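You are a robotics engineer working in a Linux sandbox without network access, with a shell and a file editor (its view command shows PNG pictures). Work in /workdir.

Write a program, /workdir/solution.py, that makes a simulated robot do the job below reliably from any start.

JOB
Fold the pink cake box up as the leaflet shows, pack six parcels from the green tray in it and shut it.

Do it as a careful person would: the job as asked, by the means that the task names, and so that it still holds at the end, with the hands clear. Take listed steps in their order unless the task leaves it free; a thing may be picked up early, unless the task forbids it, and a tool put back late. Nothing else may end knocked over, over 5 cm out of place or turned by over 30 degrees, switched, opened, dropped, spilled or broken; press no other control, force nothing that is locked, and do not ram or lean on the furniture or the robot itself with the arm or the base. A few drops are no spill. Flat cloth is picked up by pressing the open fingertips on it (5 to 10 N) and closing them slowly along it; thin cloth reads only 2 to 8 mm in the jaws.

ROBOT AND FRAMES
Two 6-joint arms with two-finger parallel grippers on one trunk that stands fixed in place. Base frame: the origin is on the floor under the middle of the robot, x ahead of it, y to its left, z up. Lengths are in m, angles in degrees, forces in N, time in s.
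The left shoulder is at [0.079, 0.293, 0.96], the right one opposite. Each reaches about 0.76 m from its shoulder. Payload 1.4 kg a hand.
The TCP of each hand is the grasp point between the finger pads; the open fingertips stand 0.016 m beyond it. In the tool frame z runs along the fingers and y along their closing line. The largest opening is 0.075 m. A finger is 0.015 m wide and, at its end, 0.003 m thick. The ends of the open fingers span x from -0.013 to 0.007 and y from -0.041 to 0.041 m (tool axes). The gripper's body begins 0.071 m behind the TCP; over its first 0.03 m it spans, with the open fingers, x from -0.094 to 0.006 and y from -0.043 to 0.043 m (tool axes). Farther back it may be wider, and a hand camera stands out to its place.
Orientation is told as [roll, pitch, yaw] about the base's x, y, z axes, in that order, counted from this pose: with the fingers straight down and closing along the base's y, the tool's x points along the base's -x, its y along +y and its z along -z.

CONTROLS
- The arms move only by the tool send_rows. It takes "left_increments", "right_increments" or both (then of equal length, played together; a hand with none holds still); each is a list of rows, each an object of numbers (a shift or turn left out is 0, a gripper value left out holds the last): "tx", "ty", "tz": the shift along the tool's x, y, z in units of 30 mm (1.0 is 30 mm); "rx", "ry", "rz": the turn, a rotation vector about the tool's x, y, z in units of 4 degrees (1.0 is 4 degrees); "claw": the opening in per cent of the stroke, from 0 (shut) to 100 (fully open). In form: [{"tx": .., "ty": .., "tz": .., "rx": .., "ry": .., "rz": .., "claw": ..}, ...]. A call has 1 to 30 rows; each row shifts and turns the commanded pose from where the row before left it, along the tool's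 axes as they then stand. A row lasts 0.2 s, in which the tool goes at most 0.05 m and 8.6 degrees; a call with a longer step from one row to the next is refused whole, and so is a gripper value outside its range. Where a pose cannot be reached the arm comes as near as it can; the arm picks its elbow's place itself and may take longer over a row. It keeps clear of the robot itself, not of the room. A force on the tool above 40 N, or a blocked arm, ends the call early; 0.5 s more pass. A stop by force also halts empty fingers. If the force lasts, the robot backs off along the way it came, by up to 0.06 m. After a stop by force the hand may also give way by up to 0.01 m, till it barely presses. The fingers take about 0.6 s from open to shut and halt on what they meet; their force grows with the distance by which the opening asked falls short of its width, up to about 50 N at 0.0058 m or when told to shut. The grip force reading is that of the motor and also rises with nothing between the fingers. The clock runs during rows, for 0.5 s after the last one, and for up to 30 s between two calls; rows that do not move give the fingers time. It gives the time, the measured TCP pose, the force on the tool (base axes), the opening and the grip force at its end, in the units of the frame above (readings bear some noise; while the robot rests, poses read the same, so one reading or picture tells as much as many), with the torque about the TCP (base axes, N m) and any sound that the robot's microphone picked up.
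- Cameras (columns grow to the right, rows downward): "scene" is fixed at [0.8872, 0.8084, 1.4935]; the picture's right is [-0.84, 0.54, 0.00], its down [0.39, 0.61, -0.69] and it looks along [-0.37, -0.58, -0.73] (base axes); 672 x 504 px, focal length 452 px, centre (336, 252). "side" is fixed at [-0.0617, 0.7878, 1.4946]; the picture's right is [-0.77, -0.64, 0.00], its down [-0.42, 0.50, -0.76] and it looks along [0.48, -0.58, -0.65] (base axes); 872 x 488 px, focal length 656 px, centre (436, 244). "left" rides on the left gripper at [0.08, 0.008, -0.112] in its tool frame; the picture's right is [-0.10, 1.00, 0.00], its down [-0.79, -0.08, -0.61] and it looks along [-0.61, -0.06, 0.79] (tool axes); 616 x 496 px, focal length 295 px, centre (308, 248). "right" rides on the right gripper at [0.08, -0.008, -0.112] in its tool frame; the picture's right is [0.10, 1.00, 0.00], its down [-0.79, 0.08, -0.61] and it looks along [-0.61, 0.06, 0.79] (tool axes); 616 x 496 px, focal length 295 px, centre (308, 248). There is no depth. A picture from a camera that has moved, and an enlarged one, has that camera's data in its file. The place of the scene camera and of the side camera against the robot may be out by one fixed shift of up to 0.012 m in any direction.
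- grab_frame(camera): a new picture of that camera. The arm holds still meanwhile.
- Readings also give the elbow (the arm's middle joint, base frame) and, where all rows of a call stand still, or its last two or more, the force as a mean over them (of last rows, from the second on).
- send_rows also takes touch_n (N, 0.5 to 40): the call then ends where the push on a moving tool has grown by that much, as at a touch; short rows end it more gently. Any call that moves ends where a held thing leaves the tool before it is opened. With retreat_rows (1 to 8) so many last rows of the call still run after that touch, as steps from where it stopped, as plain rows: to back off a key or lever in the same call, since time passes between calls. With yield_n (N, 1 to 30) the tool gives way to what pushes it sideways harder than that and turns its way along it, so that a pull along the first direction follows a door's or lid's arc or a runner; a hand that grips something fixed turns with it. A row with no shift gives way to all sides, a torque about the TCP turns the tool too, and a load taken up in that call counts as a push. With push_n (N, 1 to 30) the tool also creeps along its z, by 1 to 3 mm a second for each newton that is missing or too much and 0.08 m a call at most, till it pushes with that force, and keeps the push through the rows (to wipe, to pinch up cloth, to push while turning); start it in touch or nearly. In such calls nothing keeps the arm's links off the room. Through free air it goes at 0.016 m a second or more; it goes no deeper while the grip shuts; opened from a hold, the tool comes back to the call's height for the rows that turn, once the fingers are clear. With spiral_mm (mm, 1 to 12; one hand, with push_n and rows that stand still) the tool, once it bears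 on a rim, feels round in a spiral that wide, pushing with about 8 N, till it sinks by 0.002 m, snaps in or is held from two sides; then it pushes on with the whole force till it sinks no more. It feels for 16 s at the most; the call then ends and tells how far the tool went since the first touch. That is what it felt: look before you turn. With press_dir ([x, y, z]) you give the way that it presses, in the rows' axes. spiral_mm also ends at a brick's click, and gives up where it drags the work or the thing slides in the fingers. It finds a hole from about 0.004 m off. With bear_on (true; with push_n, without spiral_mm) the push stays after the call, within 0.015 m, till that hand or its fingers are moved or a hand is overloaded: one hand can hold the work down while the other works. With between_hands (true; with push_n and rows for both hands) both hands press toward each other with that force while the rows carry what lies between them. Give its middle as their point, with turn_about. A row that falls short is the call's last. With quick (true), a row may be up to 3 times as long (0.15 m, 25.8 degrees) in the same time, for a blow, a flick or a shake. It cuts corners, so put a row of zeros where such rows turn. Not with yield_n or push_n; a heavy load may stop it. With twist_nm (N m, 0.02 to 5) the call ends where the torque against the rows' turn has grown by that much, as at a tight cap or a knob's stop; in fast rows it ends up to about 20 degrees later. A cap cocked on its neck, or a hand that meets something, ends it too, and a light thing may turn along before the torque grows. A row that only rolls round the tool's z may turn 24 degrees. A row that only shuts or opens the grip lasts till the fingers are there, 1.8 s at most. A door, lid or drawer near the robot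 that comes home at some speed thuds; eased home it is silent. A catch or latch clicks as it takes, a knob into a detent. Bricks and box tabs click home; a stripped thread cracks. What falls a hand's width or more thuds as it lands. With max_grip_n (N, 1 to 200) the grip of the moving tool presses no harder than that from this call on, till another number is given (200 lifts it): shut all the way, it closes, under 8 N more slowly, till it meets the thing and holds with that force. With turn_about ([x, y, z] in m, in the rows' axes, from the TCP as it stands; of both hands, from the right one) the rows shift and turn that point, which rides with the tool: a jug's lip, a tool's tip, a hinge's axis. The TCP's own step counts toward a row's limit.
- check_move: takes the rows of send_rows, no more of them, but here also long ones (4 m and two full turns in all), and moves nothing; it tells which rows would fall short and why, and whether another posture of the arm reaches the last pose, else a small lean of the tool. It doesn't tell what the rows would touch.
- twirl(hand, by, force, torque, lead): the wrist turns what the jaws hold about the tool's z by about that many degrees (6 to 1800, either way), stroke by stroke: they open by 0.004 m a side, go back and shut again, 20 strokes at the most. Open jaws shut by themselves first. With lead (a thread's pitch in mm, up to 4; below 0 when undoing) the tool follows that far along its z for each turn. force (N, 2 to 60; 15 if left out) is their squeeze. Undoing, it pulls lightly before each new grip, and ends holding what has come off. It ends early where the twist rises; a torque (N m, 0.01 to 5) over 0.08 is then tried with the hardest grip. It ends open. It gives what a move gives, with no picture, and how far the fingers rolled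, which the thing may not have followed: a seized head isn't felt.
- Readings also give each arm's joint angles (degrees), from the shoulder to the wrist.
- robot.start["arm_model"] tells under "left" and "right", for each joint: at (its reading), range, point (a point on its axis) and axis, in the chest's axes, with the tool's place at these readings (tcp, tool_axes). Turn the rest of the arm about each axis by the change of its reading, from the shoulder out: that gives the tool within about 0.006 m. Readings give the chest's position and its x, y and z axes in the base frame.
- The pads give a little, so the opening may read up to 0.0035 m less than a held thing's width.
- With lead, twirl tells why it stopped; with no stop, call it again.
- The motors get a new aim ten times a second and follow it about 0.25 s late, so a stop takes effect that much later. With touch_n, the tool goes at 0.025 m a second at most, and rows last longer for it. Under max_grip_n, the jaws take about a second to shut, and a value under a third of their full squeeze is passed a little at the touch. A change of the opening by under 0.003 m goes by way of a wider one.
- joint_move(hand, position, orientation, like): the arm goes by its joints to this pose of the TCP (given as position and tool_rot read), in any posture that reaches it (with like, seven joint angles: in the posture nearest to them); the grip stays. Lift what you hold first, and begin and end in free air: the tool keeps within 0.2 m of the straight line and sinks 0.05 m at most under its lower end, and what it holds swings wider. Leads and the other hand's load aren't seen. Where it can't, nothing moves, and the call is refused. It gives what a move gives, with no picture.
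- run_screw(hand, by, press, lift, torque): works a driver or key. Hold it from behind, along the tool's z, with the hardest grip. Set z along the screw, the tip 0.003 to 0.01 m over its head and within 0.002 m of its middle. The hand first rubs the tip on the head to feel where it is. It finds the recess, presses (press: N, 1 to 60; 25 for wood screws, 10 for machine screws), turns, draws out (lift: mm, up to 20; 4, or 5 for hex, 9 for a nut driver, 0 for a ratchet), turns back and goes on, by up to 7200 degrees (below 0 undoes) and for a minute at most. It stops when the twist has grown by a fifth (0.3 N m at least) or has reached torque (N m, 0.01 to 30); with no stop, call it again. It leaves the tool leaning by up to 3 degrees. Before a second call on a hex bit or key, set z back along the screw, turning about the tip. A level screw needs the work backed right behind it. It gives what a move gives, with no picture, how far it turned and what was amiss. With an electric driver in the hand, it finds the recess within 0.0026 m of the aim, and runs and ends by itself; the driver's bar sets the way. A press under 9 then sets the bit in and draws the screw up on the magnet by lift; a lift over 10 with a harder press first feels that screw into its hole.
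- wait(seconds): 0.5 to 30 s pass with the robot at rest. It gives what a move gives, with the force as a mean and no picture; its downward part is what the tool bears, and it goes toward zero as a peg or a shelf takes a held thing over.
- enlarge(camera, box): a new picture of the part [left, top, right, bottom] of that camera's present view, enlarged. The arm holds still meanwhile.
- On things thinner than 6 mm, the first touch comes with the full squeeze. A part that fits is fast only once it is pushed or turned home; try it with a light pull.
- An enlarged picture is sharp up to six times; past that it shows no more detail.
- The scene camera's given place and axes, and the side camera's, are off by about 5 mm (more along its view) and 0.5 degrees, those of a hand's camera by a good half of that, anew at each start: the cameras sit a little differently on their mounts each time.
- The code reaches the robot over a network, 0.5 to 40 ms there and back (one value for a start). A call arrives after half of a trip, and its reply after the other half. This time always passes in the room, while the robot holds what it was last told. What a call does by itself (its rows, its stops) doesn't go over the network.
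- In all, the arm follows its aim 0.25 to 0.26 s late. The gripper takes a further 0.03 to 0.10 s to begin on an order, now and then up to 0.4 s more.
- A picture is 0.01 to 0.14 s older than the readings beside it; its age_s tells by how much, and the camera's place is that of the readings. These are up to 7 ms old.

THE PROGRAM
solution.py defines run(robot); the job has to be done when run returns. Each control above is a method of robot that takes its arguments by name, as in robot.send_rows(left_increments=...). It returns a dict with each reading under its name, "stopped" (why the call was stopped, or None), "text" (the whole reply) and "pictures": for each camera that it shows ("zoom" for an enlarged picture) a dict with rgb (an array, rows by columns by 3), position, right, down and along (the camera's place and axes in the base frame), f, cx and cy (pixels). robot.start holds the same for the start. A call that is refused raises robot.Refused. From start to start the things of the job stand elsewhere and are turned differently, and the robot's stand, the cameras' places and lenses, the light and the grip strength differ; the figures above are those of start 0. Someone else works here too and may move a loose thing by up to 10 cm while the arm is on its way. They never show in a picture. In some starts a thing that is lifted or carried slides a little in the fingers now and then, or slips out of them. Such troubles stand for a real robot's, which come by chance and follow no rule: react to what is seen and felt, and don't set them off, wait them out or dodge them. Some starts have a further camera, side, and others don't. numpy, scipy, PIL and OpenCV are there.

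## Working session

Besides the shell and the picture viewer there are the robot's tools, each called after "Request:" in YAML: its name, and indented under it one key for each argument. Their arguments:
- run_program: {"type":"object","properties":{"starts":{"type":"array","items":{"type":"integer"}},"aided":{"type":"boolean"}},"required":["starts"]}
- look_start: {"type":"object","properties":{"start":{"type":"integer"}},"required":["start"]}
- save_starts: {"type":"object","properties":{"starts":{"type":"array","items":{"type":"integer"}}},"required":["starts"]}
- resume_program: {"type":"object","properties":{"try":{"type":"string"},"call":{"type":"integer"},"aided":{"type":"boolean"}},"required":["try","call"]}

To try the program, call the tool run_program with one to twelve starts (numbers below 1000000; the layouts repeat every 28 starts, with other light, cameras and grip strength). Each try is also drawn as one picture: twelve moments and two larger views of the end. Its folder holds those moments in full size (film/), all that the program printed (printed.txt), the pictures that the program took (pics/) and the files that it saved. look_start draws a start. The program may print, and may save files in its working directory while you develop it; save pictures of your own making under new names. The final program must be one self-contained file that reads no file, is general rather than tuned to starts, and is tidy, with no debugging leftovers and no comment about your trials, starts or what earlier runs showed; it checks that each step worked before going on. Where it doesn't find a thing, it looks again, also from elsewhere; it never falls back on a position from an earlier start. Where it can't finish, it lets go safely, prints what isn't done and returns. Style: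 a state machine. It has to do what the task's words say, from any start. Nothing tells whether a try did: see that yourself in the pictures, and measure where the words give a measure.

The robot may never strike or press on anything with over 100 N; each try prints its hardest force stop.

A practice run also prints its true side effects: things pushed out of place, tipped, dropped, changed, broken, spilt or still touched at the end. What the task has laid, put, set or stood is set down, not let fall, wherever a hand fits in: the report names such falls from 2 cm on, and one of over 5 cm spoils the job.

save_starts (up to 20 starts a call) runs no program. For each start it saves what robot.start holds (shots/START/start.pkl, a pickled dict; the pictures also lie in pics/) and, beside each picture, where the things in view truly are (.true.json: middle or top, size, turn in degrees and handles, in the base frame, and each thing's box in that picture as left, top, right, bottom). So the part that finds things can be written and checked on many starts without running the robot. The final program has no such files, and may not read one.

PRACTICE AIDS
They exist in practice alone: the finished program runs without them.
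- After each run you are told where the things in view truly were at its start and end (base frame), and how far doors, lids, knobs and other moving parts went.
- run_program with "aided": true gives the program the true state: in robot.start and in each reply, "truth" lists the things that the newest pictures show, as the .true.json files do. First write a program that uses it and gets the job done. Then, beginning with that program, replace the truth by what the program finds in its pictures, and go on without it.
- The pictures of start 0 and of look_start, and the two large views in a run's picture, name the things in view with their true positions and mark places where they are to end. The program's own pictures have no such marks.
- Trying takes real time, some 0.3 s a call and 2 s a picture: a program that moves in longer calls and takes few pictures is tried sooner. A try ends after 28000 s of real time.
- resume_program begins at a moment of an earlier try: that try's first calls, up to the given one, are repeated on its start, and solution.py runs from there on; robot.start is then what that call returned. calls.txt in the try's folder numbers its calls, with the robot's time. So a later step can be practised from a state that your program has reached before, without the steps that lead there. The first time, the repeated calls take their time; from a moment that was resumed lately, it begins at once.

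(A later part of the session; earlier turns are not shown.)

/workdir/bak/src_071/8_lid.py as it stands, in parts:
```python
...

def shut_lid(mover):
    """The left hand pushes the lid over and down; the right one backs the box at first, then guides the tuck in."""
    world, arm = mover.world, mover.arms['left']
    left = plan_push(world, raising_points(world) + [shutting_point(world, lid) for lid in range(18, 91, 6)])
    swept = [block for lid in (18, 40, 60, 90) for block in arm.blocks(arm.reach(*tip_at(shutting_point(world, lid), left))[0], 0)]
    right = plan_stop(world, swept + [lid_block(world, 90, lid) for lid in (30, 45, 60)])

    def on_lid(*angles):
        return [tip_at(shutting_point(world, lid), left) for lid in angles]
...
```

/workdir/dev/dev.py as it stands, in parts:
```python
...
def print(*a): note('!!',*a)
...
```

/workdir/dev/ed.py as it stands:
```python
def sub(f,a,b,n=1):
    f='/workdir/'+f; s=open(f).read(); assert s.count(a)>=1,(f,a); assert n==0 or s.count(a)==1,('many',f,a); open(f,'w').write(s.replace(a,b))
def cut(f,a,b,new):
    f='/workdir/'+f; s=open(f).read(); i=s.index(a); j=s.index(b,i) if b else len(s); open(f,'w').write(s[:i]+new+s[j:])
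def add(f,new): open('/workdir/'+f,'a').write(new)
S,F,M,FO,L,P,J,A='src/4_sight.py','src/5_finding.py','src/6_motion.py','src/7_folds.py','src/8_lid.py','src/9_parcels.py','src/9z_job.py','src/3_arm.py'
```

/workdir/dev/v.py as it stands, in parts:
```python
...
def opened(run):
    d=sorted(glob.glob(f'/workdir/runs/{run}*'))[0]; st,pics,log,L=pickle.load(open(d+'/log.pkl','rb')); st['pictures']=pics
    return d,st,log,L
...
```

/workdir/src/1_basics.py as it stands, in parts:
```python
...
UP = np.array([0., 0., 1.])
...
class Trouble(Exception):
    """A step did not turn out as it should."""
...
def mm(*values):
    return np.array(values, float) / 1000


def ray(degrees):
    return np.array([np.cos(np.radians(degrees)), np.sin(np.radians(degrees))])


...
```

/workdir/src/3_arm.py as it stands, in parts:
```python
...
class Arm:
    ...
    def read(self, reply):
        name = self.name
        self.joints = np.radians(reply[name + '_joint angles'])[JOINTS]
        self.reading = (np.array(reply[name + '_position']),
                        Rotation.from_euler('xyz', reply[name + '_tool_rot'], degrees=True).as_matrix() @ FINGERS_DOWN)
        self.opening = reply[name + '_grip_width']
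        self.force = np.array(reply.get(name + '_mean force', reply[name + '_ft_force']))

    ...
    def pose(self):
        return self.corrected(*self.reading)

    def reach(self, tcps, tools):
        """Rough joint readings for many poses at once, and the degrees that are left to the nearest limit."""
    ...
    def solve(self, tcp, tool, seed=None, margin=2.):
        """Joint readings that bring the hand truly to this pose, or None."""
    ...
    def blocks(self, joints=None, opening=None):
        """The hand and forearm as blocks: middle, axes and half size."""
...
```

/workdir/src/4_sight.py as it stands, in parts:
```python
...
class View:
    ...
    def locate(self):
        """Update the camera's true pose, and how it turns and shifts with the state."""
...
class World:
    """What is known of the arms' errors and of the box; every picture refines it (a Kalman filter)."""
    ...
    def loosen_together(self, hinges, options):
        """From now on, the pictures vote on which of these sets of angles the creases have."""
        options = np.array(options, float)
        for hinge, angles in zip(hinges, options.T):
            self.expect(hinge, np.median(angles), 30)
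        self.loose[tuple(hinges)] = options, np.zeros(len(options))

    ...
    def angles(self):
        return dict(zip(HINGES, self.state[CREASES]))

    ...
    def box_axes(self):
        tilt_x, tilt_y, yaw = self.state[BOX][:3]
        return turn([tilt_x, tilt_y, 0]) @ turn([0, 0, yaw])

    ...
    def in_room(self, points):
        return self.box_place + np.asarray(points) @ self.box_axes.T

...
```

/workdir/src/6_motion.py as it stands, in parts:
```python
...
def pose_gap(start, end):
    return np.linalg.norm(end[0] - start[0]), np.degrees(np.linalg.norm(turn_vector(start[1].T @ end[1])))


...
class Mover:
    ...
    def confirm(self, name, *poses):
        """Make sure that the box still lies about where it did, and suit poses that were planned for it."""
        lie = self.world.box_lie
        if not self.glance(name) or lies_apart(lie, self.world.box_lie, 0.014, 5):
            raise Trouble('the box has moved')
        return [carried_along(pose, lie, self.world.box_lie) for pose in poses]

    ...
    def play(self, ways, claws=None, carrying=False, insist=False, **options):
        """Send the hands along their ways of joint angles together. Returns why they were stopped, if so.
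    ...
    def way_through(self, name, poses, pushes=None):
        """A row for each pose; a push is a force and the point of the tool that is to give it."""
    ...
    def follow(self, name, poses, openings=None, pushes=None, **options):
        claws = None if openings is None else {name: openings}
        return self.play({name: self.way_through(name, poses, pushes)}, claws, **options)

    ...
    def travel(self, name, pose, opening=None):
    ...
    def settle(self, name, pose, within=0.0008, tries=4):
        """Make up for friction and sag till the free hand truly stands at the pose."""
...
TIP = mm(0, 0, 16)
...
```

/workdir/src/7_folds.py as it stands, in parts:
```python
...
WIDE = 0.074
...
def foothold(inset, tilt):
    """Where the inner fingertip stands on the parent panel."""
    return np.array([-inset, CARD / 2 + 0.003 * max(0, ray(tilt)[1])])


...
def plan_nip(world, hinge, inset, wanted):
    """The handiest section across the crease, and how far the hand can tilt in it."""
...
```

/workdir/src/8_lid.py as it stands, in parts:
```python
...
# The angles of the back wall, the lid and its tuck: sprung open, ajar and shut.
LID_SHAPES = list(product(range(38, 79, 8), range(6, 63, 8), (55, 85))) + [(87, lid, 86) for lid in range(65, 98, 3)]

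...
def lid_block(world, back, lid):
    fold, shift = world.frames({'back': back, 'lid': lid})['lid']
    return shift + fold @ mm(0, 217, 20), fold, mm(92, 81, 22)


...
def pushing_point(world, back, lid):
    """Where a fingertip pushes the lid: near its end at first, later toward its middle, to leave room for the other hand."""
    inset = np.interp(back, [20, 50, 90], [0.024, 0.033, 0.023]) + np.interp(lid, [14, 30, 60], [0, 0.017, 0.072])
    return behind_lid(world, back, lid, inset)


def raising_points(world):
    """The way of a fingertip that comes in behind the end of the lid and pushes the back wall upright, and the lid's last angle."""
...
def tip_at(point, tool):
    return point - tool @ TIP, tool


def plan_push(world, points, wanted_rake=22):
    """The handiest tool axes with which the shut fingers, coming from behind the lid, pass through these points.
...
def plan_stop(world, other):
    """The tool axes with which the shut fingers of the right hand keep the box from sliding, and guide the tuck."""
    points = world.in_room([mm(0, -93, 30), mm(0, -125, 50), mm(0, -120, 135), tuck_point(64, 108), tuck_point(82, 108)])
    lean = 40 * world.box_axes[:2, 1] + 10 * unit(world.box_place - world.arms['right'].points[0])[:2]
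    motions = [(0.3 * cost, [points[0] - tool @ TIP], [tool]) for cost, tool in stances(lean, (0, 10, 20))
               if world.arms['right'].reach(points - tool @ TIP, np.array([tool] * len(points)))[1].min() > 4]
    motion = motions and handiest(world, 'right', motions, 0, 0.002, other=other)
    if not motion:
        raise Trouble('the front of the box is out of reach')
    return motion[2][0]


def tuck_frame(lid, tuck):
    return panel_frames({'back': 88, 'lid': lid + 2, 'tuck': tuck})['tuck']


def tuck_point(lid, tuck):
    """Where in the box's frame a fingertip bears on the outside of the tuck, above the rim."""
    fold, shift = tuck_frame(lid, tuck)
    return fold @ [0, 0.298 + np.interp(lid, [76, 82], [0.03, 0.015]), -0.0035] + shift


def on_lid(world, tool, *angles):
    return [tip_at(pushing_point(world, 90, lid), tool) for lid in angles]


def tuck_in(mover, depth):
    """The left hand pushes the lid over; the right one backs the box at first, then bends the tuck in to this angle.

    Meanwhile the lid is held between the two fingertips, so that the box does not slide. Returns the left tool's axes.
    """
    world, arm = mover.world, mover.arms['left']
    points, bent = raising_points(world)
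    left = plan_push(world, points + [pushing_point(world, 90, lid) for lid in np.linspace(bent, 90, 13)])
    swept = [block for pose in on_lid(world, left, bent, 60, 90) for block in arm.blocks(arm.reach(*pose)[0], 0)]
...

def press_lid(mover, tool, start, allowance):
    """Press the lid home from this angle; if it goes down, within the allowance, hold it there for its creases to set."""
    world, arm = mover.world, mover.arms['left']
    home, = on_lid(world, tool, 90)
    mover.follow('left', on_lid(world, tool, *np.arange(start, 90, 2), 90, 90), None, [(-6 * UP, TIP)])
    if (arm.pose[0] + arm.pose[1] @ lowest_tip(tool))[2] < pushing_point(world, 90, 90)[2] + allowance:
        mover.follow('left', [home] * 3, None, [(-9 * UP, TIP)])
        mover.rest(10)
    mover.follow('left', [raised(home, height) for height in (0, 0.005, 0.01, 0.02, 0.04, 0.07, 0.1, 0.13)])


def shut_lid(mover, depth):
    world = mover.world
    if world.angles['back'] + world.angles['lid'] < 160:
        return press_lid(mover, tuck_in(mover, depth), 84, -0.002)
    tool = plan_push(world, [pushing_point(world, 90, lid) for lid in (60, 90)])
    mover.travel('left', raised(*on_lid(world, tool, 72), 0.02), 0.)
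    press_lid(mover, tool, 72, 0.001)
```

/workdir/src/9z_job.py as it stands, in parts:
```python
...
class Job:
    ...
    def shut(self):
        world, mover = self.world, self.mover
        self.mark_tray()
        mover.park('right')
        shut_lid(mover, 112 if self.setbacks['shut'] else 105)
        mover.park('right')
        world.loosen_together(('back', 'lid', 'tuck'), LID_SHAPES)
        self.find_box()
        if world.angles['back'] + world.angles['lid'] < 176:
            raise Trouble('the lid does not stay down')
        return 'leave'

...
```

```bash
cd /workdir && cp -r src bak/src_074b && python3 - <<'EOF'
exec(open('/workdir/dev/ed.py').read())
sub(L,"(55, 85))) +","(25, 55, 85))) +")
sub(L,"mm(0, -120, 135), tuck_point(64, 108), tuck_point(82, 108)]","mm(0, -120, 140), tuck_point(62, 108), tuck_point(80, 108)]")
sub(L,"'lid': lid + 2, 'tuck'","'lid': lid + 4, 'tuck'")
sub(L,"np.interp(lid, [76, 82], [0.03, 0.015])","np.interp(lid, [74, 80], [0.03, 0.015])")
cut(L,"def tuck_in(","def press_lid(",'''def bend_tuck(mover, left, right, depth, lag):
    """Bend the tuck in to this angle and lower the lid, which lags behind by some degrees. Tells whether the tuck got past the rim."""
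    world = mover.world

    def both(lids, tucks):
        lids, tucks = np.broadcast_arrays(lids, tucks)
        efforts = np.interp(tucks, [55, 100], [0, 1])
        presses = [(-(2 + 5 * effort) * UP - 2 * effort * world.box_axes[:, 1], TIP) for effort in efforts]
        pushes = [(effort * (3.5 * world.box_axes @ tuck_frame(lid, tuck)[0][:, 2] + 1.5 * UP), TIP)
                  for lid, tuck, effort in zip(lids, tucks, efforts)]
        tips = [tip_at(world.in_room(tuck_point(*pair)), right) for pair in zip(lids, tucks)]
        mover.play({'left': mover.way_through('left', on_lid(world, left, *lids - np.interp(lids, [70, 80], [lag, 0])), presses),
                    'right': mover.way_through('right', tips, pushes)})

    mover.follow('left', on_lid(world, left, *np.array([58, 62, 62]) - lag), None, [(-2 * UP, TIP)])
    for tucks in ((-10, 5, 20, 32, 44, 55), (62, 70, 78), (85, 92, 98), (depth, depth)):
        both(62, tucks)
    for lids in ((64, 66, 68), (70, 72, 74), (76, 78, 80, 80)):
        both(lids, depth)
        if mover.arms['left'].force[2] > 14:
            both((74, 68, 62, 58, 58), (98, 92, 85, 70, 55))
            return False
    return True


def tuck_in(mover):
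    """The left hand pushes the lid over; the right one backs the box at first, then bends the tuck in.

    Meanwhile the lid is held between the two fingertips, so that the box does not slide. Returns the left tool's axes.
    """
    world, arm = mover.world, mover.arms['left']
    points, bent = raising_points(world)
    left = plan_push(world, points + [pushing_point(world, 90, lid) for lid in np.linspace(bent, 90, 13)])
    swept = [block for pose in on_lid(world, left, bent, 60, 90) for block in arm.blocks(arm.reach(*pose)[0], 0)]
    right = plan_stop(world, swept + [lid_block(world, 90, lid) for lid in (30, 45, 60)])

    def ahead(*places):
        return [tip_at(world.in_room(mm(0, *place)), right) for place in places]

    mover.travel('left', tip_at(points[0], left), 0.)
    mover.travel('right', *ahead((-115, 60)), 0.)
    mover.confirm('right')
    mover.follow('right', ahead((-113, 45), (-110, 32), (-103, 30), (-97, 30), (-93, 30), (-93, 30)))
    mover.settle('right', *ahead((-93, 30)), 0.002, 2)
    points, bent = raising_points(world)
    world.loosen_together(('back', 'lid', 'tuck'), LID_SHAPES)
    mover.follow('left', [tip_at(point, left) for point in points])
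    mover.follow('left', on_lid(world, left, *np.arange(min(bent + 5, 55), 56, 5), 55))
    trouble = 'a wing is caught'
    if pose_gap(arm.pose, *on_lid(world, left, 55))[0] < 0.01:
        mover.follow('right', ahead((-105, 35), (-125, 50), (-132, 80)))
        for depth, lag in ((108, 0), (114, 3), (118, -2)):
            mover.follow('right', ahead((-130, 110), (-115, 140)))
            if bend_tuck(mover, left, right, depth, lag):
                mover.follow('right', ahead((-82, 60), (-100, 66), (-120, 75), (-145, 90)))
                return left
        mover.follow('right', ahead((-120, 115), (-150, 120)))
        trouble = 'the tuck comes down on the rim'
    mover.follow('left', on_lid(world, left, *np.linspace(45, bent, 6)) + [tip_at(point, left) for point in points[::-1]])
    raise Trouble(trouble)


''')
sub(L,"def shut_lid(mover, depth):","def shut_lid(mover):")
sub(L,"world.angles['lid'] < 160:\n        return press_lid(mover, tuck_in(mover, depth), 84, -0.002)","world.angles['lid'] < 150:\n        return press_lid(mover, tuck_in(mover), 82, -0.002)")
sub(J,"shut_lid(mover, 112 if self.setbacks['shut'] else 105)","shut_lid(mover)")
sub(J,"world.angles['lid'] < 176:","world.angles['lid'] < 168:")
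EOF
grep -n "STATE lid_flaps" -A200 runs/074_start64/log.txt | sed -n '1,/STATE back/p' | cut -c1-200
```

```text
69:297 STATE lid_flaps t=520 [448 254 -14] nea=89 far=89 rim=84 inn=95 fro=89 nfe=90 ffe=90 nbe=88
70-301   see l nip 0.97/96  d [ 2 -1  0] e [6 0 0]
71-310   see l look_across 0.96/123  d [0 4 1] e [7 3 0] nw=6(4)
72-311   see s look_across 0.79/299  d [-3 -1  0] e [4 2 0] nw=5(4)
73-314   see l nip 1.00/94  d [ 1 -1  0] e [5 1 0] nw=5(4)
74-322   see l look_across 0.98/127  d [-1  1  0] e [5 3 0] nw=31(30)
75-323   see s look_across 0.79/286  d [-1  0  0] e [4 3 0] nw=30(30)
76-326   see l nip 0.98/96  d [-1  1  0] e [3 3 0] nw=30(30)
77-336   see l look_across 0.95/111  d [ 2 -3  0] e [5 0 0] nw=65(62)
78-337   see s look_across 0.93/267  d [0 2 0] e [5 2 0] nw=65(62)
79-340   see l nip 0.96/102  d [1 1 0] e [6 3 0] nw=65(62)
80-346 !! Trying to fold the lid's flaps: the left hand cannot reach [0.45 0.49 0.74]
81-346 STATE recover t=594 [448 256 -13] nea=89 nw=127 nbe=88 fbe=89
82-351   see l find_box 0.90/167  d [ 5 -3 -4] e [5 2 0] nw=55
83-352   see s find_box 0.78/339  d [0 0 0] e [4 2 0] nw=104
84:352 STATE lid_flaps t=602 [452 253 -17] nea=89 far=89 rim=84 inn=95 nfe=90 nbe=88 fbe=89
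85-356   see l nip 0.91/117  d [ 1 -1  0] e [6 1 0] nw=104(68)
86-364   see l look_across 0.86/152  d [0 1 0] e [5 2 0] fw=-1(1) nw=104(68)
87-365   see s look_across 0.69/216  d [0 0 0] e [5 2 0] fw=0(1) nw=104(68)
88-368   see l nip 0.83,0.81/108  d [ 3 -1  0] e [8 1 0] fw=0(1) nw=104(68)
89-368 !! Trying to fold the lid's flaps: the left hand cannot reach [0.61 0.41 0.75]
90-368 STATE recover t=628 [457 252 -17] far=89 nw=68 nbe=88 fbe=89
91-373   see l find_box 0.96/184  d [-5  1  0] e [3 2 0] fw=-0
92-374   see s find_box 0.77/275  d [1 1 0] e [4 2 0] fw=0
93:374 STATE lid_flaps t=635 [453 253 -17] nea=89 far=89 rim=84 inn=95 fro=89 ffe=90 nbe=88 fbe=89
94-377   see l slide_box 0.73,0.71/83  d [ 1 -1  0] e [6 1 0] fw=0
95-384   see l slide_box 0.87/87  d [0 0 0] e [ 4  0 -1] fw=0
96-385   see s slide_box 0.73/252  d [-1  2  0] e [4 2 0] fw=1
97-388   see l nip 0.88/144  d [ 2 -1  0] e [ 6  1 -1] fw=1(1) nw=104(68)
98-397   see l look_across 0.90/108  d [-2  2  0] e [ 4  2 -1] fw=19(25) nw=104(68)
99-398   see s look_across 0.62/154  d [0 0 0] e [4 2 0] fw=18(25) nw=103(68)
100-401   see l nip 0.83,0.80/139  d [ 2 -1  0] e [5 2 0] fw=19(25) nw=103(68)
101-412   see l look_across 0.72,0.75/101  d [3 3 1] e [7 3 1] fw=69(68) nw=103(68)
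102-413   see s look_across 0.54/228  d [-2 -1  0] e [5 2 0] fw=68(68) nw=103(68)
103-416   see l nip 0.66,0.66/109  d [1 1 0] e [6 3 1] fw=68(68) nw=103(68)
104-428   see l look_across 0.57,0.58/147  d [-3 -1  0] e [5 3 0] fw=98(94) nw=103(68)
105-429   see s look_across 0.60/178  d [-1  0  0] e [4 3 0] fw=97(94) nw=103(68)
106-432   see l nip 0.42,0.42/143 BAD d [0 0 0] e [4 3 0] nw=103(68)
107-432 !! Trying to fold the lid's flaps: the box has moved
108-432 STATE recover t=726 [448 256  -8] nea=90 nw=68 fw=94 nbe=88 fbe=89
109-437   see l find_box 0.80,0.79,0.79/230  d [ 0 -2 -1] e [4 0 0]
110:437 STATE lid_flaps t=734 [448 253  -8] nea=90 far=89 rim=84 inn=95 fro=89 nbe=88 fbe=89
111-440   see l slide_box 0.80,0.81/144  d [1 0 0] e [5 1 0]
112-447   see l slide_box 0.67,0.68/154  d [0 1 0] e [4 2 0]
113-450   see l nip 0.66,0.66/125  d [0 0 0] e [5 2 0] nw=103(68)
114-459   see l look_across 0.54,0.94/173  d [-4 -8  0] e [3 2 0] tuc=26(24) nw=103(68)
115-460   see s look_across 0.69/199  d [1 0 0] e [3 2 0] tuc=26(24) nw=103(68)
116-463   see l nip 0.83,0.83/119  d [0 0 0] e [3 2 0] tuc=25(24) nw=103(68)
117-474   see l look_across 0.84/148  d [-1 -2  0] e [2 1 0] tuc=42(37) nw=103(68)
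118-475   see s look_across 0.76/152  d [1 0 0] e [3 2 0] tuc=40(37) nw=103(68)
119-478   see l nip 0.68,0.67/191  d [1 2 0] e [4 3 0] tuc=40(37) nw=103(68)
120-489   see l look_across 0.60,0.55/182  d [1 0 0] e [4 0 0] tuc=64(62) nw=103(68)
121-490   see s look_across 0.69/166  d [0 1 0] e [4 1 0] tuc=65(62) nw=103(68)
122-490 STATE back t=809 [448 249 -20] nea=90 nw=68 fw=94 nbe=88 fbe=89 tuc=62
```

```bash
cd /workdir && sed -n 1,215p src/7_folds.py
```

```text
# ---------------------------------------------------------------- folding a flap with one hand
WIDE = 0.074
PIN = 23
STEEP = 43
# For each flap that lies flat at first: its length, and the stretch of its hinge that has a straight edge.
FLAPS = {'near': (0.04905, -0.068, 0.068), 'far': (0.04905, -0.068, 0.068),
         'near wing': (0.041, 0.199, 0.263), 'far wing': (0.041, -0.263, -0.199),
         'tuck': (0.04, -0.06, 0.06), 'inner': (0.0457, -0.024, 0.024)}


def fold_for(rest):
    """How far a crease must be folded, and held, to spring back to this angle."""
    return (rest + 6.2) / 0.648


class Section:
    """The plane across a crease, in which a hand with its jaws across that crease works.

    Points are (outward, up) from the hinge; with a tilt above 0 the fingers point outward. The hand may also be
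    pitched along the hinge, and flipped. Its inner finger is the one on the parent panel's side.
    """

    def __init__(self, world, hinge, hand, offset, pitch, flip):
        self.world, self.hinge, self.hand, self.offset, self.pitch, self.flip = world, hinge, hand, offset, pitch, flip
        self.locate()

    def locate(self):
        parent, point, out, _ = PANELS[self.hinge]
        fold, shift = self.world.frames()[parent]
        self.out = unit((fold @ out) * [1, 1, 0])
        self.along = cross(self.out, UP)
        self.origin = fold @ point + shift + self.offset * self.along
        self.origin[2] = TABLE + CARD / 2
        self.upright = about(self.out, self.pitch) @ np.column_stack([-self.flip * self.along, self.flip * self.out, -UP])
        self.corner = 0. if self.pitch == 0 else 0.005 if self.upright[2, 0] < 0 else -0.006

    def inner_tip(self, opening):
        return np.array([self.corner, -self.flip * opening / 2, FINGERTIP])

    def pose(self, point, tilt, opening):
        """The pose that puts the inner fingertip at this point."""
        tool = about(self.along, tilt) @ self.upright
        return self.origin + point[0] * self.out + point[1] * UP - tool @ self.inner_tip(opening), tool

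    def press(self, force, opening, outer_share=0., inward=0.1):
        return -force * (UP + inward * self.out), self.inner_tip((opening + CARD) * (1 - 2 * outer_share))


def foothold(inset, tilt):
    """Where the inner fingertip stands on the parent panel."""
    return np.array([-inset, CARD / 2 + 0.003 * max(0, ray(tilt)[1])])


def nip_span(length, angle, tilt, inset):
    """The opening at which the outer finger bears on the flap, and how far up that finger the flap's edge lies."""
    foot, outside = foothold(inset, tilt), ray(angle - 90)
    edge = length * ray(angle) + CARD / 2 * outside - foot
    opening = edge @ ray(tilt) if angle < 90 + tilt else (CARD / 2 - foot @ outside) / (ray(tilt) @ outside)
    return opening, edge @ ray(tilt + 90)


def plan_nip(world, hinge, inset, wanted):
    """The handiest section across the crease, and how far the hand can tilt in it."""
    _, first, last = FLAPS[hinge]
    tilts, options = np.r_[-4, np.linspace(1, wanted, 11)], []
    for offset, pitch, flip in product(np.linspace(first, last, 5), (0, 12, -12, 24, -24), (1, -1)):
        section = Section(world, hinge, 'left', offset, pitch, flip)
        tcps, tools = map(np.array, zip(*(section.pose(foothold(inset, t), t, 0.065) for t in tilts)))
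        joints, slack = world.arms['left'].reach(tcps, tools)
        free = (slack > np.interp(tilts, [20, 36], [5, 9])) & (np.abs(joints - joints[0]).max(1) < 2.5)
        if free[tilts < 25].all():
            free[1:] &= world.room_for('left', tcps[1:], tools[1:], 0.065, carried_by([hinge])) > 0
            count = int(np.cumprod(free).sum())
            if count and tilts[count - 1] > 22:
                worth = (tilts[count - 1] - 0.3 * abs(pitch) + 0.4 * min(slack[:count].min(), 20)
                         - 80 * abs(offset - (first + last) / 2))
                options.append((worth, section, tilts[count - 1]))
    if not options:
        raise Trouble(f'the {hinge} flap is out of reach')
    return max(options, key=lambda option: option[0])[1:]


def nip(mover, hinge, goal):
    """Pin the parent panel with one fingertip, and fold the flap farther with the other.

    The edge of a low flap cannot slide on the finger, so the hand tilts about the pinning fingertip and carries it
    up; a steep flap is folded on by the jaws. From flat, it takes three nips or so.
    """
    world = mover.world
    length, start = FLAPS[hinge][0], max(world.angles[hinge], 0)
    flat, steep = start < 8, start > STEEP
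    inset = min(0.9 * length, WIDE - (0.008 if steep else 0.005) - length * ray(start)[0])
    section, most = plan_nip(world, hinge, inset, 36 if flat else 40 if steep else min(52, goal - 82))
    hand, arm = section.hand, mover.arms[section.hand]
    span, depth = nip_span(length, start, 0, inset)
    lean, share = (-2.8, 0.2) if flat else (0., 0.)

    def carried(tilt):
        """The opening with the edge still as far up the finger as at first."""
        return inset * ray(tilt)[0] + np.sqrt(max(length ** 2 - (max(depth, 0) + inset * ray(tilt)[1]) ** 2, 0))

    def over(height, opening=WIDE):
        return section.pose(foothold(inset, 0) + [0, height], lean, opening)

    def follow(*rows, **options):
        mover.follow(hand, *rows, insist=True, **options)

    edge = length * ray(start)[1]
    mover.travel(hand, over(edge + 0.012), WIDE)
    mover.confirm(hand)
    if abs(max(world.angles[hinge], 0) - start) > 6:
        return
    section.locate()
    world.loosen(hinge, 0, 36 if flat else 110)
    mover.settle(hand, over(edge + 0.008), 0.0012, 2)
    descent = [over(height) for height in np.linspace(edge + 0.008, 0.003, int(edge / 0.012) + 2)[1:]]
    follow(descent + [over(0)] * 3, None, [section.press(force, WIDE, share, 0) for force in [0] * (len(descent) + 1) + [5, 10]])
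    if steep:
        tilts = np.linspace(0, most, int(most / 4.5) + 2)
        upright = nip_span(length, min(goal, 90), 0, inset)[0] - 0.001
        openings = np.linspace(WIDE, upright, 7)[1:]
        follow([over(0, held(openings, k)) for k in range(7)], openings, [section.press(16, opening) for opening in openings])
        angles = np.r_[np.linspace(90, 100, len(tilts)), np.linspace(100, goal, max(int((goal - 100) / 4), 0) + 2)[1:]]
        tilts = np.r_[tilts, [most] * (len(angles) - len(tilts))]
        spans = np.array([nip_span(length, min(angle, goal), tilt, inset)[0] for angle, tilt in zip(angles, tilts)])
        for part in np.array_split(np.arange(len(tilts)), 3):
            follow([section.pose(foothold(inset, tilts[k]), tilts[k], spans[k]) for k in part], spans[part] - 0.0015,
                   [section.press(PIN, spans[k]) for k in part])
    else:
        follow([over(0, span - 0.001)] * 5, [span - 0.016],
               [section.press(force, span, share) for force in (13, 13, 13, 16, 19)], max_grip_n=9)
        tilts = np.r_[np.linspace(lean, 2, 8 if flat else 3), np.linspace(2, most, int(most / (2.6 if start < 20 else 4)) + 1)[1:]]
        spans = np.array([carried(tilt) for tilt in tilts]) + arm.opening - span
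        squeezes = [13] if flat else [11 if start < 20 else 7, 7]
        for part, squeeze in zip(np.array_split(np.arange(len(tilts)), len(squeezes)), squeezes):
            least = max(spans[part[-1]] - 0.007, nip_span(length, goal, tilts[part[-1]], inset)[0] - 0.001)
            follow([section.pose(foothold(inset, tilts[k]), tilts[k], spans[k]) for k in part], [least],
                   [section.press(PIN, spans[k]) for k in part], max_grip_n=squeeze)
    if not flat:
        mover.rest(6 if goal > 130 and steep else 3)
    openings = np.r_[arm.opening, np.linspace(arm.opening, WIDE, int((WIDE - arm.opening) / 0.011) + 2)]
    tilts = np.linspace(most, 10, int(most / 8) + 2)[1:]
    follow([section.pose(foothold(inset, most), most, opening) for opening in openings]
           + [section.pose(foothold(inset, t) + [0, 0.003 * k], t, WIDE) for k, t in enumerate(tilts)]
           + [section.pose([-inset, height], 10, WIDE) for height in (0.035, 0.065)],
           openings, [section.press(force, opening, 0, 0) for force, opening in
                      [*zip(np.linspace(12, 7, len(openings)), openings), (4, WIDE), (0, WIDE)]], max_grip_n=200)
    if arm.opening < 0.06 or arm.pose[0][2] < TABLE + 0.05:
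        raise Trouble(f'the hand has not come free of the {hinge} flap')
    look_across(mover, section, (-0.14, -0.12, -0.1, -0.08) if flat else (-0.07, -0.05, -0.09) if steep else (-0.01, 0.01, -0.03))


def look_across(mover, section, places):
    """Look at a flap from the first of these places across its crease that the hand reaches."""
    for outward in places:
        if mover.arms[section.hand].reach(*section.pose([outward, 0.085], 10, 0))[1] > 4:
            mover.travel(section.hand, section.pose([outward, 0.085], 10, 0), 0.)
            break
    mover.look(section.hand)


# ---------------------------------------------------------------- folding with both hands
def lowest_tip(tool):
    """The corner of the shut fingertips that comes down first."""
    return mm(*(np.clip(-tool[2, :2] * 12, -1, 1) * [5.5, 2.5]), 16)


def plan_pin(world, hand, spots, other):
    """The pose in which the shut fingers best hold the card down at one of these spots of the box."""
    away = unit(world.box_place - world.arms[hand].points[0])[:2]
    motions = []
    for spot in spots:
        point = np.r_[world.in_room(spot)[:2], TABLE + CARD]
        point[0] = max(point[0], world.table_edge + 0.025)
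        motions += [(0.3 * cost, [point + 0.004 * UP - tool @ lowest_tip(tool)], [tool])
                    for cost, tool in stances(25 * away, (0, 14, 28), range(-180, 180, 20))]
    for berth in (0.03, 0.008):
        if motion := handiest(world, hand, motions, 0, 0.003, other=other, berth=berth):
            return motion[1][0] - 0.004 * UP, motion[2][0]
    return None


def pin(mover, hand, pose, force):
    mover.travel(hand, raised(pose, 0.02), 0.)
    pose, = mover.confirm(hand, pose)
    mover.pins[hand] = pose, force
    mover.follow(hand, [raised(pose, height) for height in (0.013, 0.007, 0.002)] + [pose] * 3, None,
                 [(-part * force * UP, lowest_tip(pose[1])) for part in (0, 0, 0, 0.2, 0.6, 1)])
    return pose


def unpin(mover, hand, rise=0.04):
    pose, force = mover.pins.pop(hand)
    mover.follow(hand, [pose] * 2 + [raised(pose, height) for height in (0.005, *np.arange(0.02, rise + 0.001, 0.02))], None,
                 [(-part * force * UP, lowest_tip(pose[1])) for part in (0.5, 0)])


def check_pinch(mover, panel):
    if not 0.0008 < mover.arms['left'].opening < 0.0042:
        raise Trouble(f'the jaws have missed the {panel}')


def ear_grip(world, ear, angle, flip, pitch, lead=0):
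    """The pose in which the jaws hold the upper edge of an ear of an upright wall, or stand askew by a lead."""
    wall, hinge, out, outline = PANELS[ear]
    fold, shift = world.frames({wall: 91, ear: angle})[ear]
    along = unit((world.frames({wall: 91, ear: angle + lead})[ear][0] @ out) * [1, 1, 0])
    tool = about(cross(along, UP), pitch) @ np.column_stack([flip * along, flip * cross(along, UP), -UP])
    return fold @ (hinge + 0.045 * out + [0.127 * np.sign(outline[0, 0]), 0, 0]) + shift - tool @ TIP, tool


def ear_limit(flip, pitch):
    """The angle of an ear at which the finger that holds it meets the wall."""
```

```bash
cd /workdir && sed -n 1,178p src/3_arm.py; grep -n "def loosen" -B1 -A12 src/4_sight.py; grep -n "def expect" -A10 src/4_sight.py
```

```text
# ---------------------------------------------------------------- the arms
FINGERTIP = 0.016
STROKE = 0.075
# How far ahead the end of the forearm, the wrist and the hand's camera must stay of the trunk.
TRUNK_TO_FOREARM, TRUNK_TO_WRIST, TRUNK_TO_CAMERA = 0.18, 0.15, 0.195
LINK = 0.045
JOINTS = [0, 1, 3, 4, 5, 6]
# The errors of an arm: a small turn and shift ahead of each joint, each joint's sag per N m,
# and the turn and shift of the camera on its mount.
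ARM_ERRORS = 48
SAG, MOUNT = slice(36, 42), slice(42, 48)
USUAL_SAG = np.radians([0, 0.03, 0.05, 0.5, 0.6, 0])
MOTOR_GIVE = np.radians([0.17, 0.17, 0.14, 3.0, 3.0, 4.5])


def finger_points(side, opening):
    """Corners of a finger in the tool's frame."""
    profile = mm((6, 16, 3), (-7, 16, 3), (6, -14, 8), (-33, -14, 7), (6, -53, 24), (-65, -40, 14),
                 (-94, -48, 22), (-94, -66, 22), (6, -66, 24))
    return np.array([(x, side * (opening / 2 + y), z) for x, z, thick in profile for y in (0, thick)])


def block_points(low, high):
    return mm(*[(x, y, z) for x in (low[0], high[0]) for y in (low[1], high[1]) for z in (low[2], high[2])])


PALM = block_points((-96, -45, -85), (7, 45, -63))
WRIST = block_points((-92, -30, -190), (-14, 30, -85))
STALK = block_points((-20, -20, -134), (100, 20, -98))


def _outline_points(sections, spacing):
    """Points round a body that is given by its cross-sections: z, least and most x, least and most y."""
    sections, points = np.array(sections, float), []
    for z in np.linspace(sections[0, 0], sections[-1, 0], int(np.ptp(sections[:, 0]) / spacing) + 2):
        x0, x1, y0, y1 = (np.interp(z, sections[:, 0], column) for column in sections.T[1:])
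        xs, ys = (np.linspace(a, b, int((b - a) / spacing) + 2) for a, b in ((x0, x1), (y0, y1)))
        points += [(x, y, z) for x in xs for y in ys if x in (x0, x1) or y in (y0, y1) or z == sections[-1, 0]]
    return np.array(points) / 1000


FINGER_SKIN = _outline_points([(-66, -94, 6, 0, 24), (-48, -94, 6, 0, 20), (-40, -65, 6, 0, 17), (-26, -45, 6, 0, 12),
                               (-6, -26, 6, 0, 7), (16, -7, 6, 0, 3)], 9)
BODY_SKIN = np.vstack([_outline_points([(-100, -96, 7, -55, 55), (-64, -96, 7, -55, 55)], 12),
                       _outline_points([(-225, -90, 0, -40, 40), (-100, -90, -5, -35, 35)], 18),
                       _outline_points([(-134, 0, 100, -22, 22), (-96, 0, 100, -22, 22)], 12)])


def hand_skin(opening):
    """Points all over the hand, and the gap that each should keep from other things."""
    finger = FINGER_SKIN + [0, opening / 2, 0]
    points = np.vstack([finger, finger * [1, -1, 1], BODY_SKIN])
    return points, np.clip(0.12 * (FINGERTIP - points[:, 2]) - 0.001, -0.003, 0.01)


def camera_pose(picture):
    return np.array(picture['position']), nearest_rotation(np.column_stack([picture[k] for k in ('right', 'down', 'along')]))


class Arm:
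    """Kinematics of one arm, as its motors read it and as it truly stands."""

    def __init__(self, name, start, errors):
        model, chest = start['arm_model'][name], np.round(start['chest position'], 3)
        self.name, self.errors = name, errors
        self.home = np.radians(model['at'])[JOINTS]
        self.limits = np.radians(model['range'])[JOINTS]
        self.points = np.array(model['point'])[JOINTS] + chest
        self.axes = np.array([unit(a) for a in np.array(model['axis'])[JOINTS]])
        self.tcp = np.array(model['tcp']) + chest
        self.tool = nearest_rotation(np.array(model['tool_axes']).T)
        self.read(start)
        self.command = self.reading
        place, axes = camera_pose(start['pictures'][name])
        self.camera = (place - self.reading[0]) @ self.reading[1], self.reading[1].T @ axes

    def error_spread(self):
        spread = np.zeros(ARM_ERRORS)
        for i, axis in enumerate(self.axes):
            spread[6 * i:6 * i + 6] = [np.radians(0.3)] * 3 + [0.0008] * 3
        spread[:6] = [np.radians(1.0)] * 3 + [0.003] * 3
        spread[SAG] = np.radians([1e-3, 0.05, 0.15, 0.3, 0.3, 0.1])
        spread[MOUNT] = [np.radians(0.35)] * 3 + [0.004] * 3
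        cover = np.diag(spread ** 2)
        for i, axis in enumerate(self.axes):
            cover[6 * i:6 * i + 3, 6 * i:6 * i + 3] += np.outer(axis, axis) * np.radians(1.2 if i < 2 else 2.2) ** 2
        return cover

    def read(self, reply):
        name = self.name
        self.joints = np.radians(reply[name + '_joint angles'])[JOINTS]
        self.reading = (np.array(reply[name + '_position']),
                        Rotation.from_euler('xyz', reply[name + '_tool_rot'], degrees=True).as_matrix() @ FINGERS_DOWN)
        self.opening = reply[name + '_grip_width']
        self.force = np.array(reply.get(name + '_mean force', reply[name + '_ft_force']))

    def chain(self, joints, errors=None):
        """TCP, tool axes, and for each joint its point, its axis and the axes of the link ahead of it."""
        links, points = np.zeros((6, 3, 3)), np.zeros((6, 3))
        axes, shift = np.eye(3), np.zeros(3)
        for i in range(6):
            links[i], points[i] = axes, axes @ self.points[i] + shift
            if errors is not None:
                points[i] += axes @ errors[6 * i + 3:6 * i + 6]
                axes = axes @ turn(errors[6 * i:6 * i + 3])
            axes = axes @ turn(self.axes[i] * (joints[i] - self.home[i]))
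            shift = points[i] - axes @ self.points[i]
        return axes @ self.tcp + shift, axes @ self.tool, points, np.einsum('ijk,ik->ij', links, self.axes), links

    def weight_torques(self, joints):
        tcp, tool, points, axes, _ = self.chain(joints)
        centres = np.array([points[0], (points[1] + points[2]) / 2, (points[2] + points[3]) / 2,
                            points[4], points[5], tcp + tool @ mm(-40, 0, -100)])
        weights = 9.81 * np.array([0, 1.5, 1.0, 0.45, 0.4, 0.7])
        levers = np.array([weights[i:] @ (centres[i:] - points[i]) for i in range(6)])
        return (cross(levers, -UP) * axes).sum(1)

    def true_chain(self, joints):
        return self.chain(joints + (USUAL_SAG + self.errors[SAG]) * self.weight_torques(joints), self.errors)

    def corrected(self, place, axes):
        """Where a frame on the hand truly is that the motors read at this place."""
        (read_tcp, read_tool), (tcp, tool) = self.chain(self.joints)[:2], self.true_chain(self.joints)[:2]
        change = tool @ read_tool.T
        return tcp + change @ (place - read_tcp), change @ axes

    @property
    def pose(self):
        return self.corrected(*self.reading)

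    def reach(self, tcps, tools):
        """Rough joint readings for many poses at once, and the degrees that are left to the nearest limit."""
        (base, shoulder, elbow, wrist, side, roll), (swing, pitch, _, _, yaw, twist) = self.points, self.axes
        crossing = side + yaw * ((roll - side) @ yaw)
        hubs = tcps + tools @ ((crossing - self.tcp) @ self.tool)
        turns = np.zeros(hubs.shape[:-1] + (6,))
        turns[..., 0] = angle_about(swing, crossing - base, hubs - base)
        centres = base + spun(hubs - base, swing, -turns[..., 0])
        ahead, across = (spun(tools @ (v @ self.tool), swing, -turns[..., 0]) for v in (twist, yaw))
        turns[..., 4] = (np.arcsin(np.clip(ahead @ pitch, -1, 1)) - np.arcsin(twist @ pitch)) * np.sign(cross(yaw, twist) @ pitch)
        bend = angle_about(pitch, spun(twist, yaw, turns[..., 4]), ahead)
        turns[..., 5] = angle_about(twist, yaw, spun(spun(across, pitch, -bend), yaw, -turns[..., 4]))
        span = centres - spun(crossing - wrist, pitch, bend) - shoulder
        upper, lower = elbow - shoulder, wrist - elbow
        cosine = ((span ** 2).sum(-1) - upper @ upper - lower @ lower) / (2 * np.linalg.norm(upper) * np.linalg.norm(lower))
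        turns[..., 2] = np.arccos(np.clip(cosine, -1, 1)) - angle_about(pitch, upper, lower)
        turns[..., 1] = angle_about(pitch, upper + spun(lower, pitch, turns[..., 2]), span)
        turns[..., 3] = bend - turns[..., 1] - turns[..., 2]
        offsets = (self.errors[:36].reshape(6, 6)[:, :3] * self.axes).sum(1)
        joints = (self.home + turns - offsets + np.pi) % (2 * np.pi) - np.pi
        room = np.minimum(np.degrees(joints - self.limits[:, 0]) - [0, 0, 20, 0, 0, 0], np.degrees(self.limits[:, 1] - joints) - [0, 0, 8, 0, 0, 0])
        eyes, forearms = tcps + tools @ self.camera[0], base + spun(span + shoulder - base, swing, turns[..., 0])
        spare = np.min([hubs[..., 0] - TRUNK_TO_WRIST,
                        eyes[..., 0] - TRUNK_TO_CAMERA + np.maximum(np.abs(eyes[..., 1]) - 0.2, 0),
                        forearms[..., 0] - TRUNK_TO_FOREARM + np.maximum(np.abs(forearms[..., 1]) - 0.12, 0)], 0)
        return joints, np.minimum(room.min(-1), 500 * spare)

    def solve(self, tcp, tool, seed=None, margin=2.):
        """Joint readings that bring the hand truly to this pose, or None."""
        low, high = self.limits[:, 0] + np.radians(margin), self.limits[:, 1] - np.radians(margin)
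        if seed is None:
            seed = self.reach(tcp, tool)[0]
        joints, last = np.clip(seed, low, high), np.inf
        for _ in range(40):
            place, axes, points, joint_axes, _ = self.true_chain(joints)
            miss = np.r_[tcp - place, 0.2 * turn_vector(tool @ axes.T)]
            size = np.linalg.norm(miss)
            if size < 1e-4:
                return joints
            if abs(last - size) < 2e-5:
                break
            slopes = np.vstack([cross(joint_axes, place - points).T, 0.2 * joint_axes.T])
            step = slopes.T @ np.linalg.solve(slopes @ slopes.T + 5e-5 * np.eye(6), miss)
            joints, last = np.clip(joints + step * min(1, 0.4 / np.abs(step).max()), low, high), size
        return None

166-
167:    def loosen(self, hinge, least, most):
168-        self.loosen_together([hinge], np.arange(least, most + 0.1, 2)[:, None])
169-
170:    def loosen_together(self, hinges, options):
171-        """From now on, the pictures vote on which of these sets of angles the creases have."""
172-        options = np.array(options, float)
173-        for hinge, angles in zip(hinges, options.T):
174-            self.expect(hinge, np.median(angles), 30)
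175-        self.loose[tuple(hinges)] = options, np.zeros(len(options))
176-
177-    @property
178-    def angles(self):
179-        return dict(zip(HINGES, self.state[CREASES]))
180-
181-    @property
182-    def box_axes(self):
161:    def expect(self, hinge, angle, spread):
162-        k = CREASES.start + HINGES.index(hinge)
163-        self.state[k], self.cover[k], self.cover[:, k] = angle, 0, 0
164-        self.cover[k, k] = spread ** 2
165-        self.loose = {hinges: ballot for hinges, ballot in self.loose.items() if hinge not in hinges}
166-
167-    def loosen(self, hinge, least, most):
168-        self.loosen_together([hinge], np.arange(least, most + 0.1, 2)[:, None])
169-
170-    def loosen_together(self, hinges, options):
171-        """From now on, the pictures vote on which of these sets of angles the creases have."""
```

```bash
cd /workdir && cat > /tmp/t6.py <<'EOF'
__name__='x'
exec(open('/workdir/dev/v.py').read())
d,st,log,L=opened('074_start64'); w=World(st); a=w.arms['left']; np.set_printoptions(precision=1,suppress=True,linewidth=200)
print(np.degrees(a.limits).T)
def setup(n):
    e=[e for e in log if e['n']==n][0]; w.state[:]=e['state']
    a.read([x for x in log if x['n']<=n and 'left_position' in x['reply']][-1]['reply'])
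for hinge,n0,n1,wanted in(('near wing',338,345,40),('far wing',366,369,36)):
    setup(n0); start=max(w.angles[hinge],0); steep=start>43
    inset=min(0.9*.041,WIDE-(0.008 if steep else .005)-.041*ray(start)[0])
    sec,most=plan_nip(w,hinge,inset,wanted); print(hinge,w.box_lie,'most',most,sec.offset,sec.pitch,sec.flip,inset)
    for n in(n0,n1):
        setup(n); sec.locate(); print(' n',n,w.box_lie*[1e3,1e3,1])
        for t,o,h in((-4,.065,0),(-2.8,.074,0),(-2.8,.074,.012),(20,.065,0),(most,.065,0),(most,.04,0),(most,.025,0)):
            p=sec.pose(foothold(inset,t)+[0,h],t,o); j,s=a.reach(*p); k=a.solve(*p)
            print('   ',t,o,h,np.degrees(j),'%.1f'%s,None if k is None else np.degrees(k))
EOF
timeout 200 python3 /tmp/t6.py; python3 dev/v.py 074_start64 338 348 nw | cut -c1-200
```

```text
[[-148.  -88.    2.  -88.    2. -118.]
 [ 173.  118.  175.   88.  178.  118.]]
near wing [  0.4   0.3 -13.2] most 36.1 0.231 -24 1 0.0369
 n 338 [446.6 254.8 -13.2]
    -4 0.065 0 [-27.5  39.  113.1  10.9 104.3  49.9] 53.9 [-27.9  39.9 111.6  11.  104.5  48.8]
    -2.8 0.074 0 [-27.5  39.  113.   12.  105.   49.6] 54.0 [-28.   39.8 111.5  12.1 105.3  48.5]
    -2.8 0.074 0.012 [-27.5  37.  112.7  14.2 105.   49.6] 54.3 [-27.9  37.9 111.2  14.3 105.3  48.5]
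    20 0.065 0 [-20.8  53.   83.2  48.1 119.5  54.6] 39.9 [-21.2  54.   81.5  48.3 120.   53.5]
    36.1 0.065 0 [-17.5  71.   51.8  78.5 127.3  60.5] 9.5 [-17.9  72.4  49.1  79.3 127.9  59.4]
    36.1 0.04 0 [-16.9  75.3  44.8  81.6 127.1  61.2] 6.4 [-17.3  76.9  41.7  82.7 127.7  60.1]
    36.1 0.025 0 [-16.6  78.3  39.6  84.  127.   61.6] 4.0 [-17.   80.2  36.   85.3 127.5  60.5]
 n 345 [447.6 255.9 -12.9]
    -4 0.065 0 [-27.6  39.1 113.   11.  104.3  50.1] 54.0 [-28.   40.  111.5  11.1 104.6  49. ]
    -2.8 0.074 0 [-27.6  39.  112.9  12.1 105.1  49.8] 54.1 [-28.1  39.9 111.4  12.2 105.4  48.7]
    -2.8 0.074 0.012 [-27.6  37.1 112.6  14.3 105.1  49.8] 54.4 [-28.1  38.  111.1  14.4 105.4  48.7]
    20 0.065 0 [-21.   53.   83.   48.3 119.5  54.8] 39.7 [-21.4  54.   81.3  48.5 120.   53.7]
    36.1 0.065 0 [-17.7  71.2  51.3  78.8 127.3  60.6] 9.2 [-18.1  72.6  48.7  79.6 127.8  59.5]
    36.1 0.04 0 [-17.1  75.5  44.3  82.  127.1  61.4] 6.0 [-17.5  77.2  41.1  83.1 127.6  60.3]
    36.1 0.025 0 [-16.7  78.6  39.   84.4 127.   61.8] 3.6 [-17.1  80.5  35.3  85.8 127.5  60.7]
far wing [  0.5   0.3 -17.2] most 29.0 -0.199 12 1 0.028000805085066686
 n 366 [453.6 253.3 -17.2]
    -4 0.065 0 [  -4.5   82.4   28.3   70.6  101.4 -110. ] 6.3 [  -4.8   86.7   19.8   74.3  101.4 -110.9]
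    -2.8 0.074 0 [  -4.4   81.8   29.2   69.1  100.9 -109.9] 7.2 [  -4.8   85.8   21.6   72.4  101.  -110.8]
    -2.8 0.074 0.012 [  -4.4   80.7   28.7   70.7  100.9 -109.9] 6.7 [  -4.8   84.8   20.8   74.1  101.  -110.8]
    20 0.065 0 [  -7.7   54.4   86.    18.6   91.5 -111.2] 6.8 [  -8.1   55.6   84.    19.    91.4 -112. ]
    29.0 0.065 0 [  -9.2   50.3   97.7    2.9   87.4 -110.7] 7.3 [  -9.6   51.4   95.9    3.1   87.2 -111.5]
    29.0 0.04 0 [  -9.8   49.7  100.9    0.3   87.1 -111.2] 6.8 [ -10.2   50.8   99.1    0.6   86.9 -112. ]
    29.0 0.025 0 [ -10.2   49.5  102.7   -1.3   86.9 -111.6] 6.4 [ -10.6   50.5  100.9   -1.    86.7 -112.4]
 n 369 [457.1 251.8 -17. ]
    -4 0.065 0 [  -4.3   86.3   20.1   74.9  101.4 -109.7] -1.9 None
    -2.8 0.074 0 [  -4.3   85.3   22.    72.9  100.9 -109.6] 0.0 None
    -2.8 0.074 0.012 [  -4.3   84.4   21.1   74.6  100.9 -109.6] -0.9 None
    20 0.065 0 [  -7.5   54.9   84.8   19.2   91.7 -110.8] 7.2 [  -7.9   56.1   82.8   19.6   91.6 -111.6]
    29.0 0.065 0 [  -8.9   50.7   96.8    3.4   87.6 -110.3] 7.7 [  -9.3   51.9   94.9    3.6   87.5 -111.1]
    29.0 0.04 0 [  -9.5   50.1   99.9    0.8   87.3 -110.9] 7.1 [ -10.    51.2   98.1    1.    87.1 -111.7]
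    29.0 0.025 0 [  -9.9   49.8  101.8   -0.8   87.1 -111.2] 6.8 [ -10.4   50.9  100.    -0.5   86.9 -112. ]
338 travel l3 [-128 236 56|-53 237 55] F[5 2 -1] w74.6/0 box[-4 -3 0 0] nw=62 
341 settle l2 [-127 235 53|-52 235 52] F[2 1 0] w74.6/0 box[-5 -4 0 -0] nw=62 
342 settle l2 [-128 236 52|-53 236 51] F[2 0 0] w74.6/0 box[-5 -4 0 -0] nw=62 
343 nip l7 [-130 232 5|-56 233 4] F[-3 -2 14] w74.4/0 box[-5 -4 0 -0] nw=62 
344 nip l7 [-95 232 3|-57 232 3] F[-5 -1 21] w37.7/0 box[-6 -4 0 -0] nw=87 
345 nip l9 [-92 233 27|-54 232 3] F[-3 -1 23] w45.2/0 box[-6 -4 0 -0] nw=100 
346 nip l8 [-75 233 19|-54 233 3] F[-4 -3 21] w26.3/0 box[-6 -3 0 -0] nw=127 
347 let_go l4 [-85 236 34|-52 235 7] F[4 2 6] w42.4/0 box[-5 -3 0 -1] nw=104 
348 let_go l6 [-43 257 145|-4 260 129] F[1 1 -2] w42.4/0 box[1 -5 -1 -4] nw=68 
```

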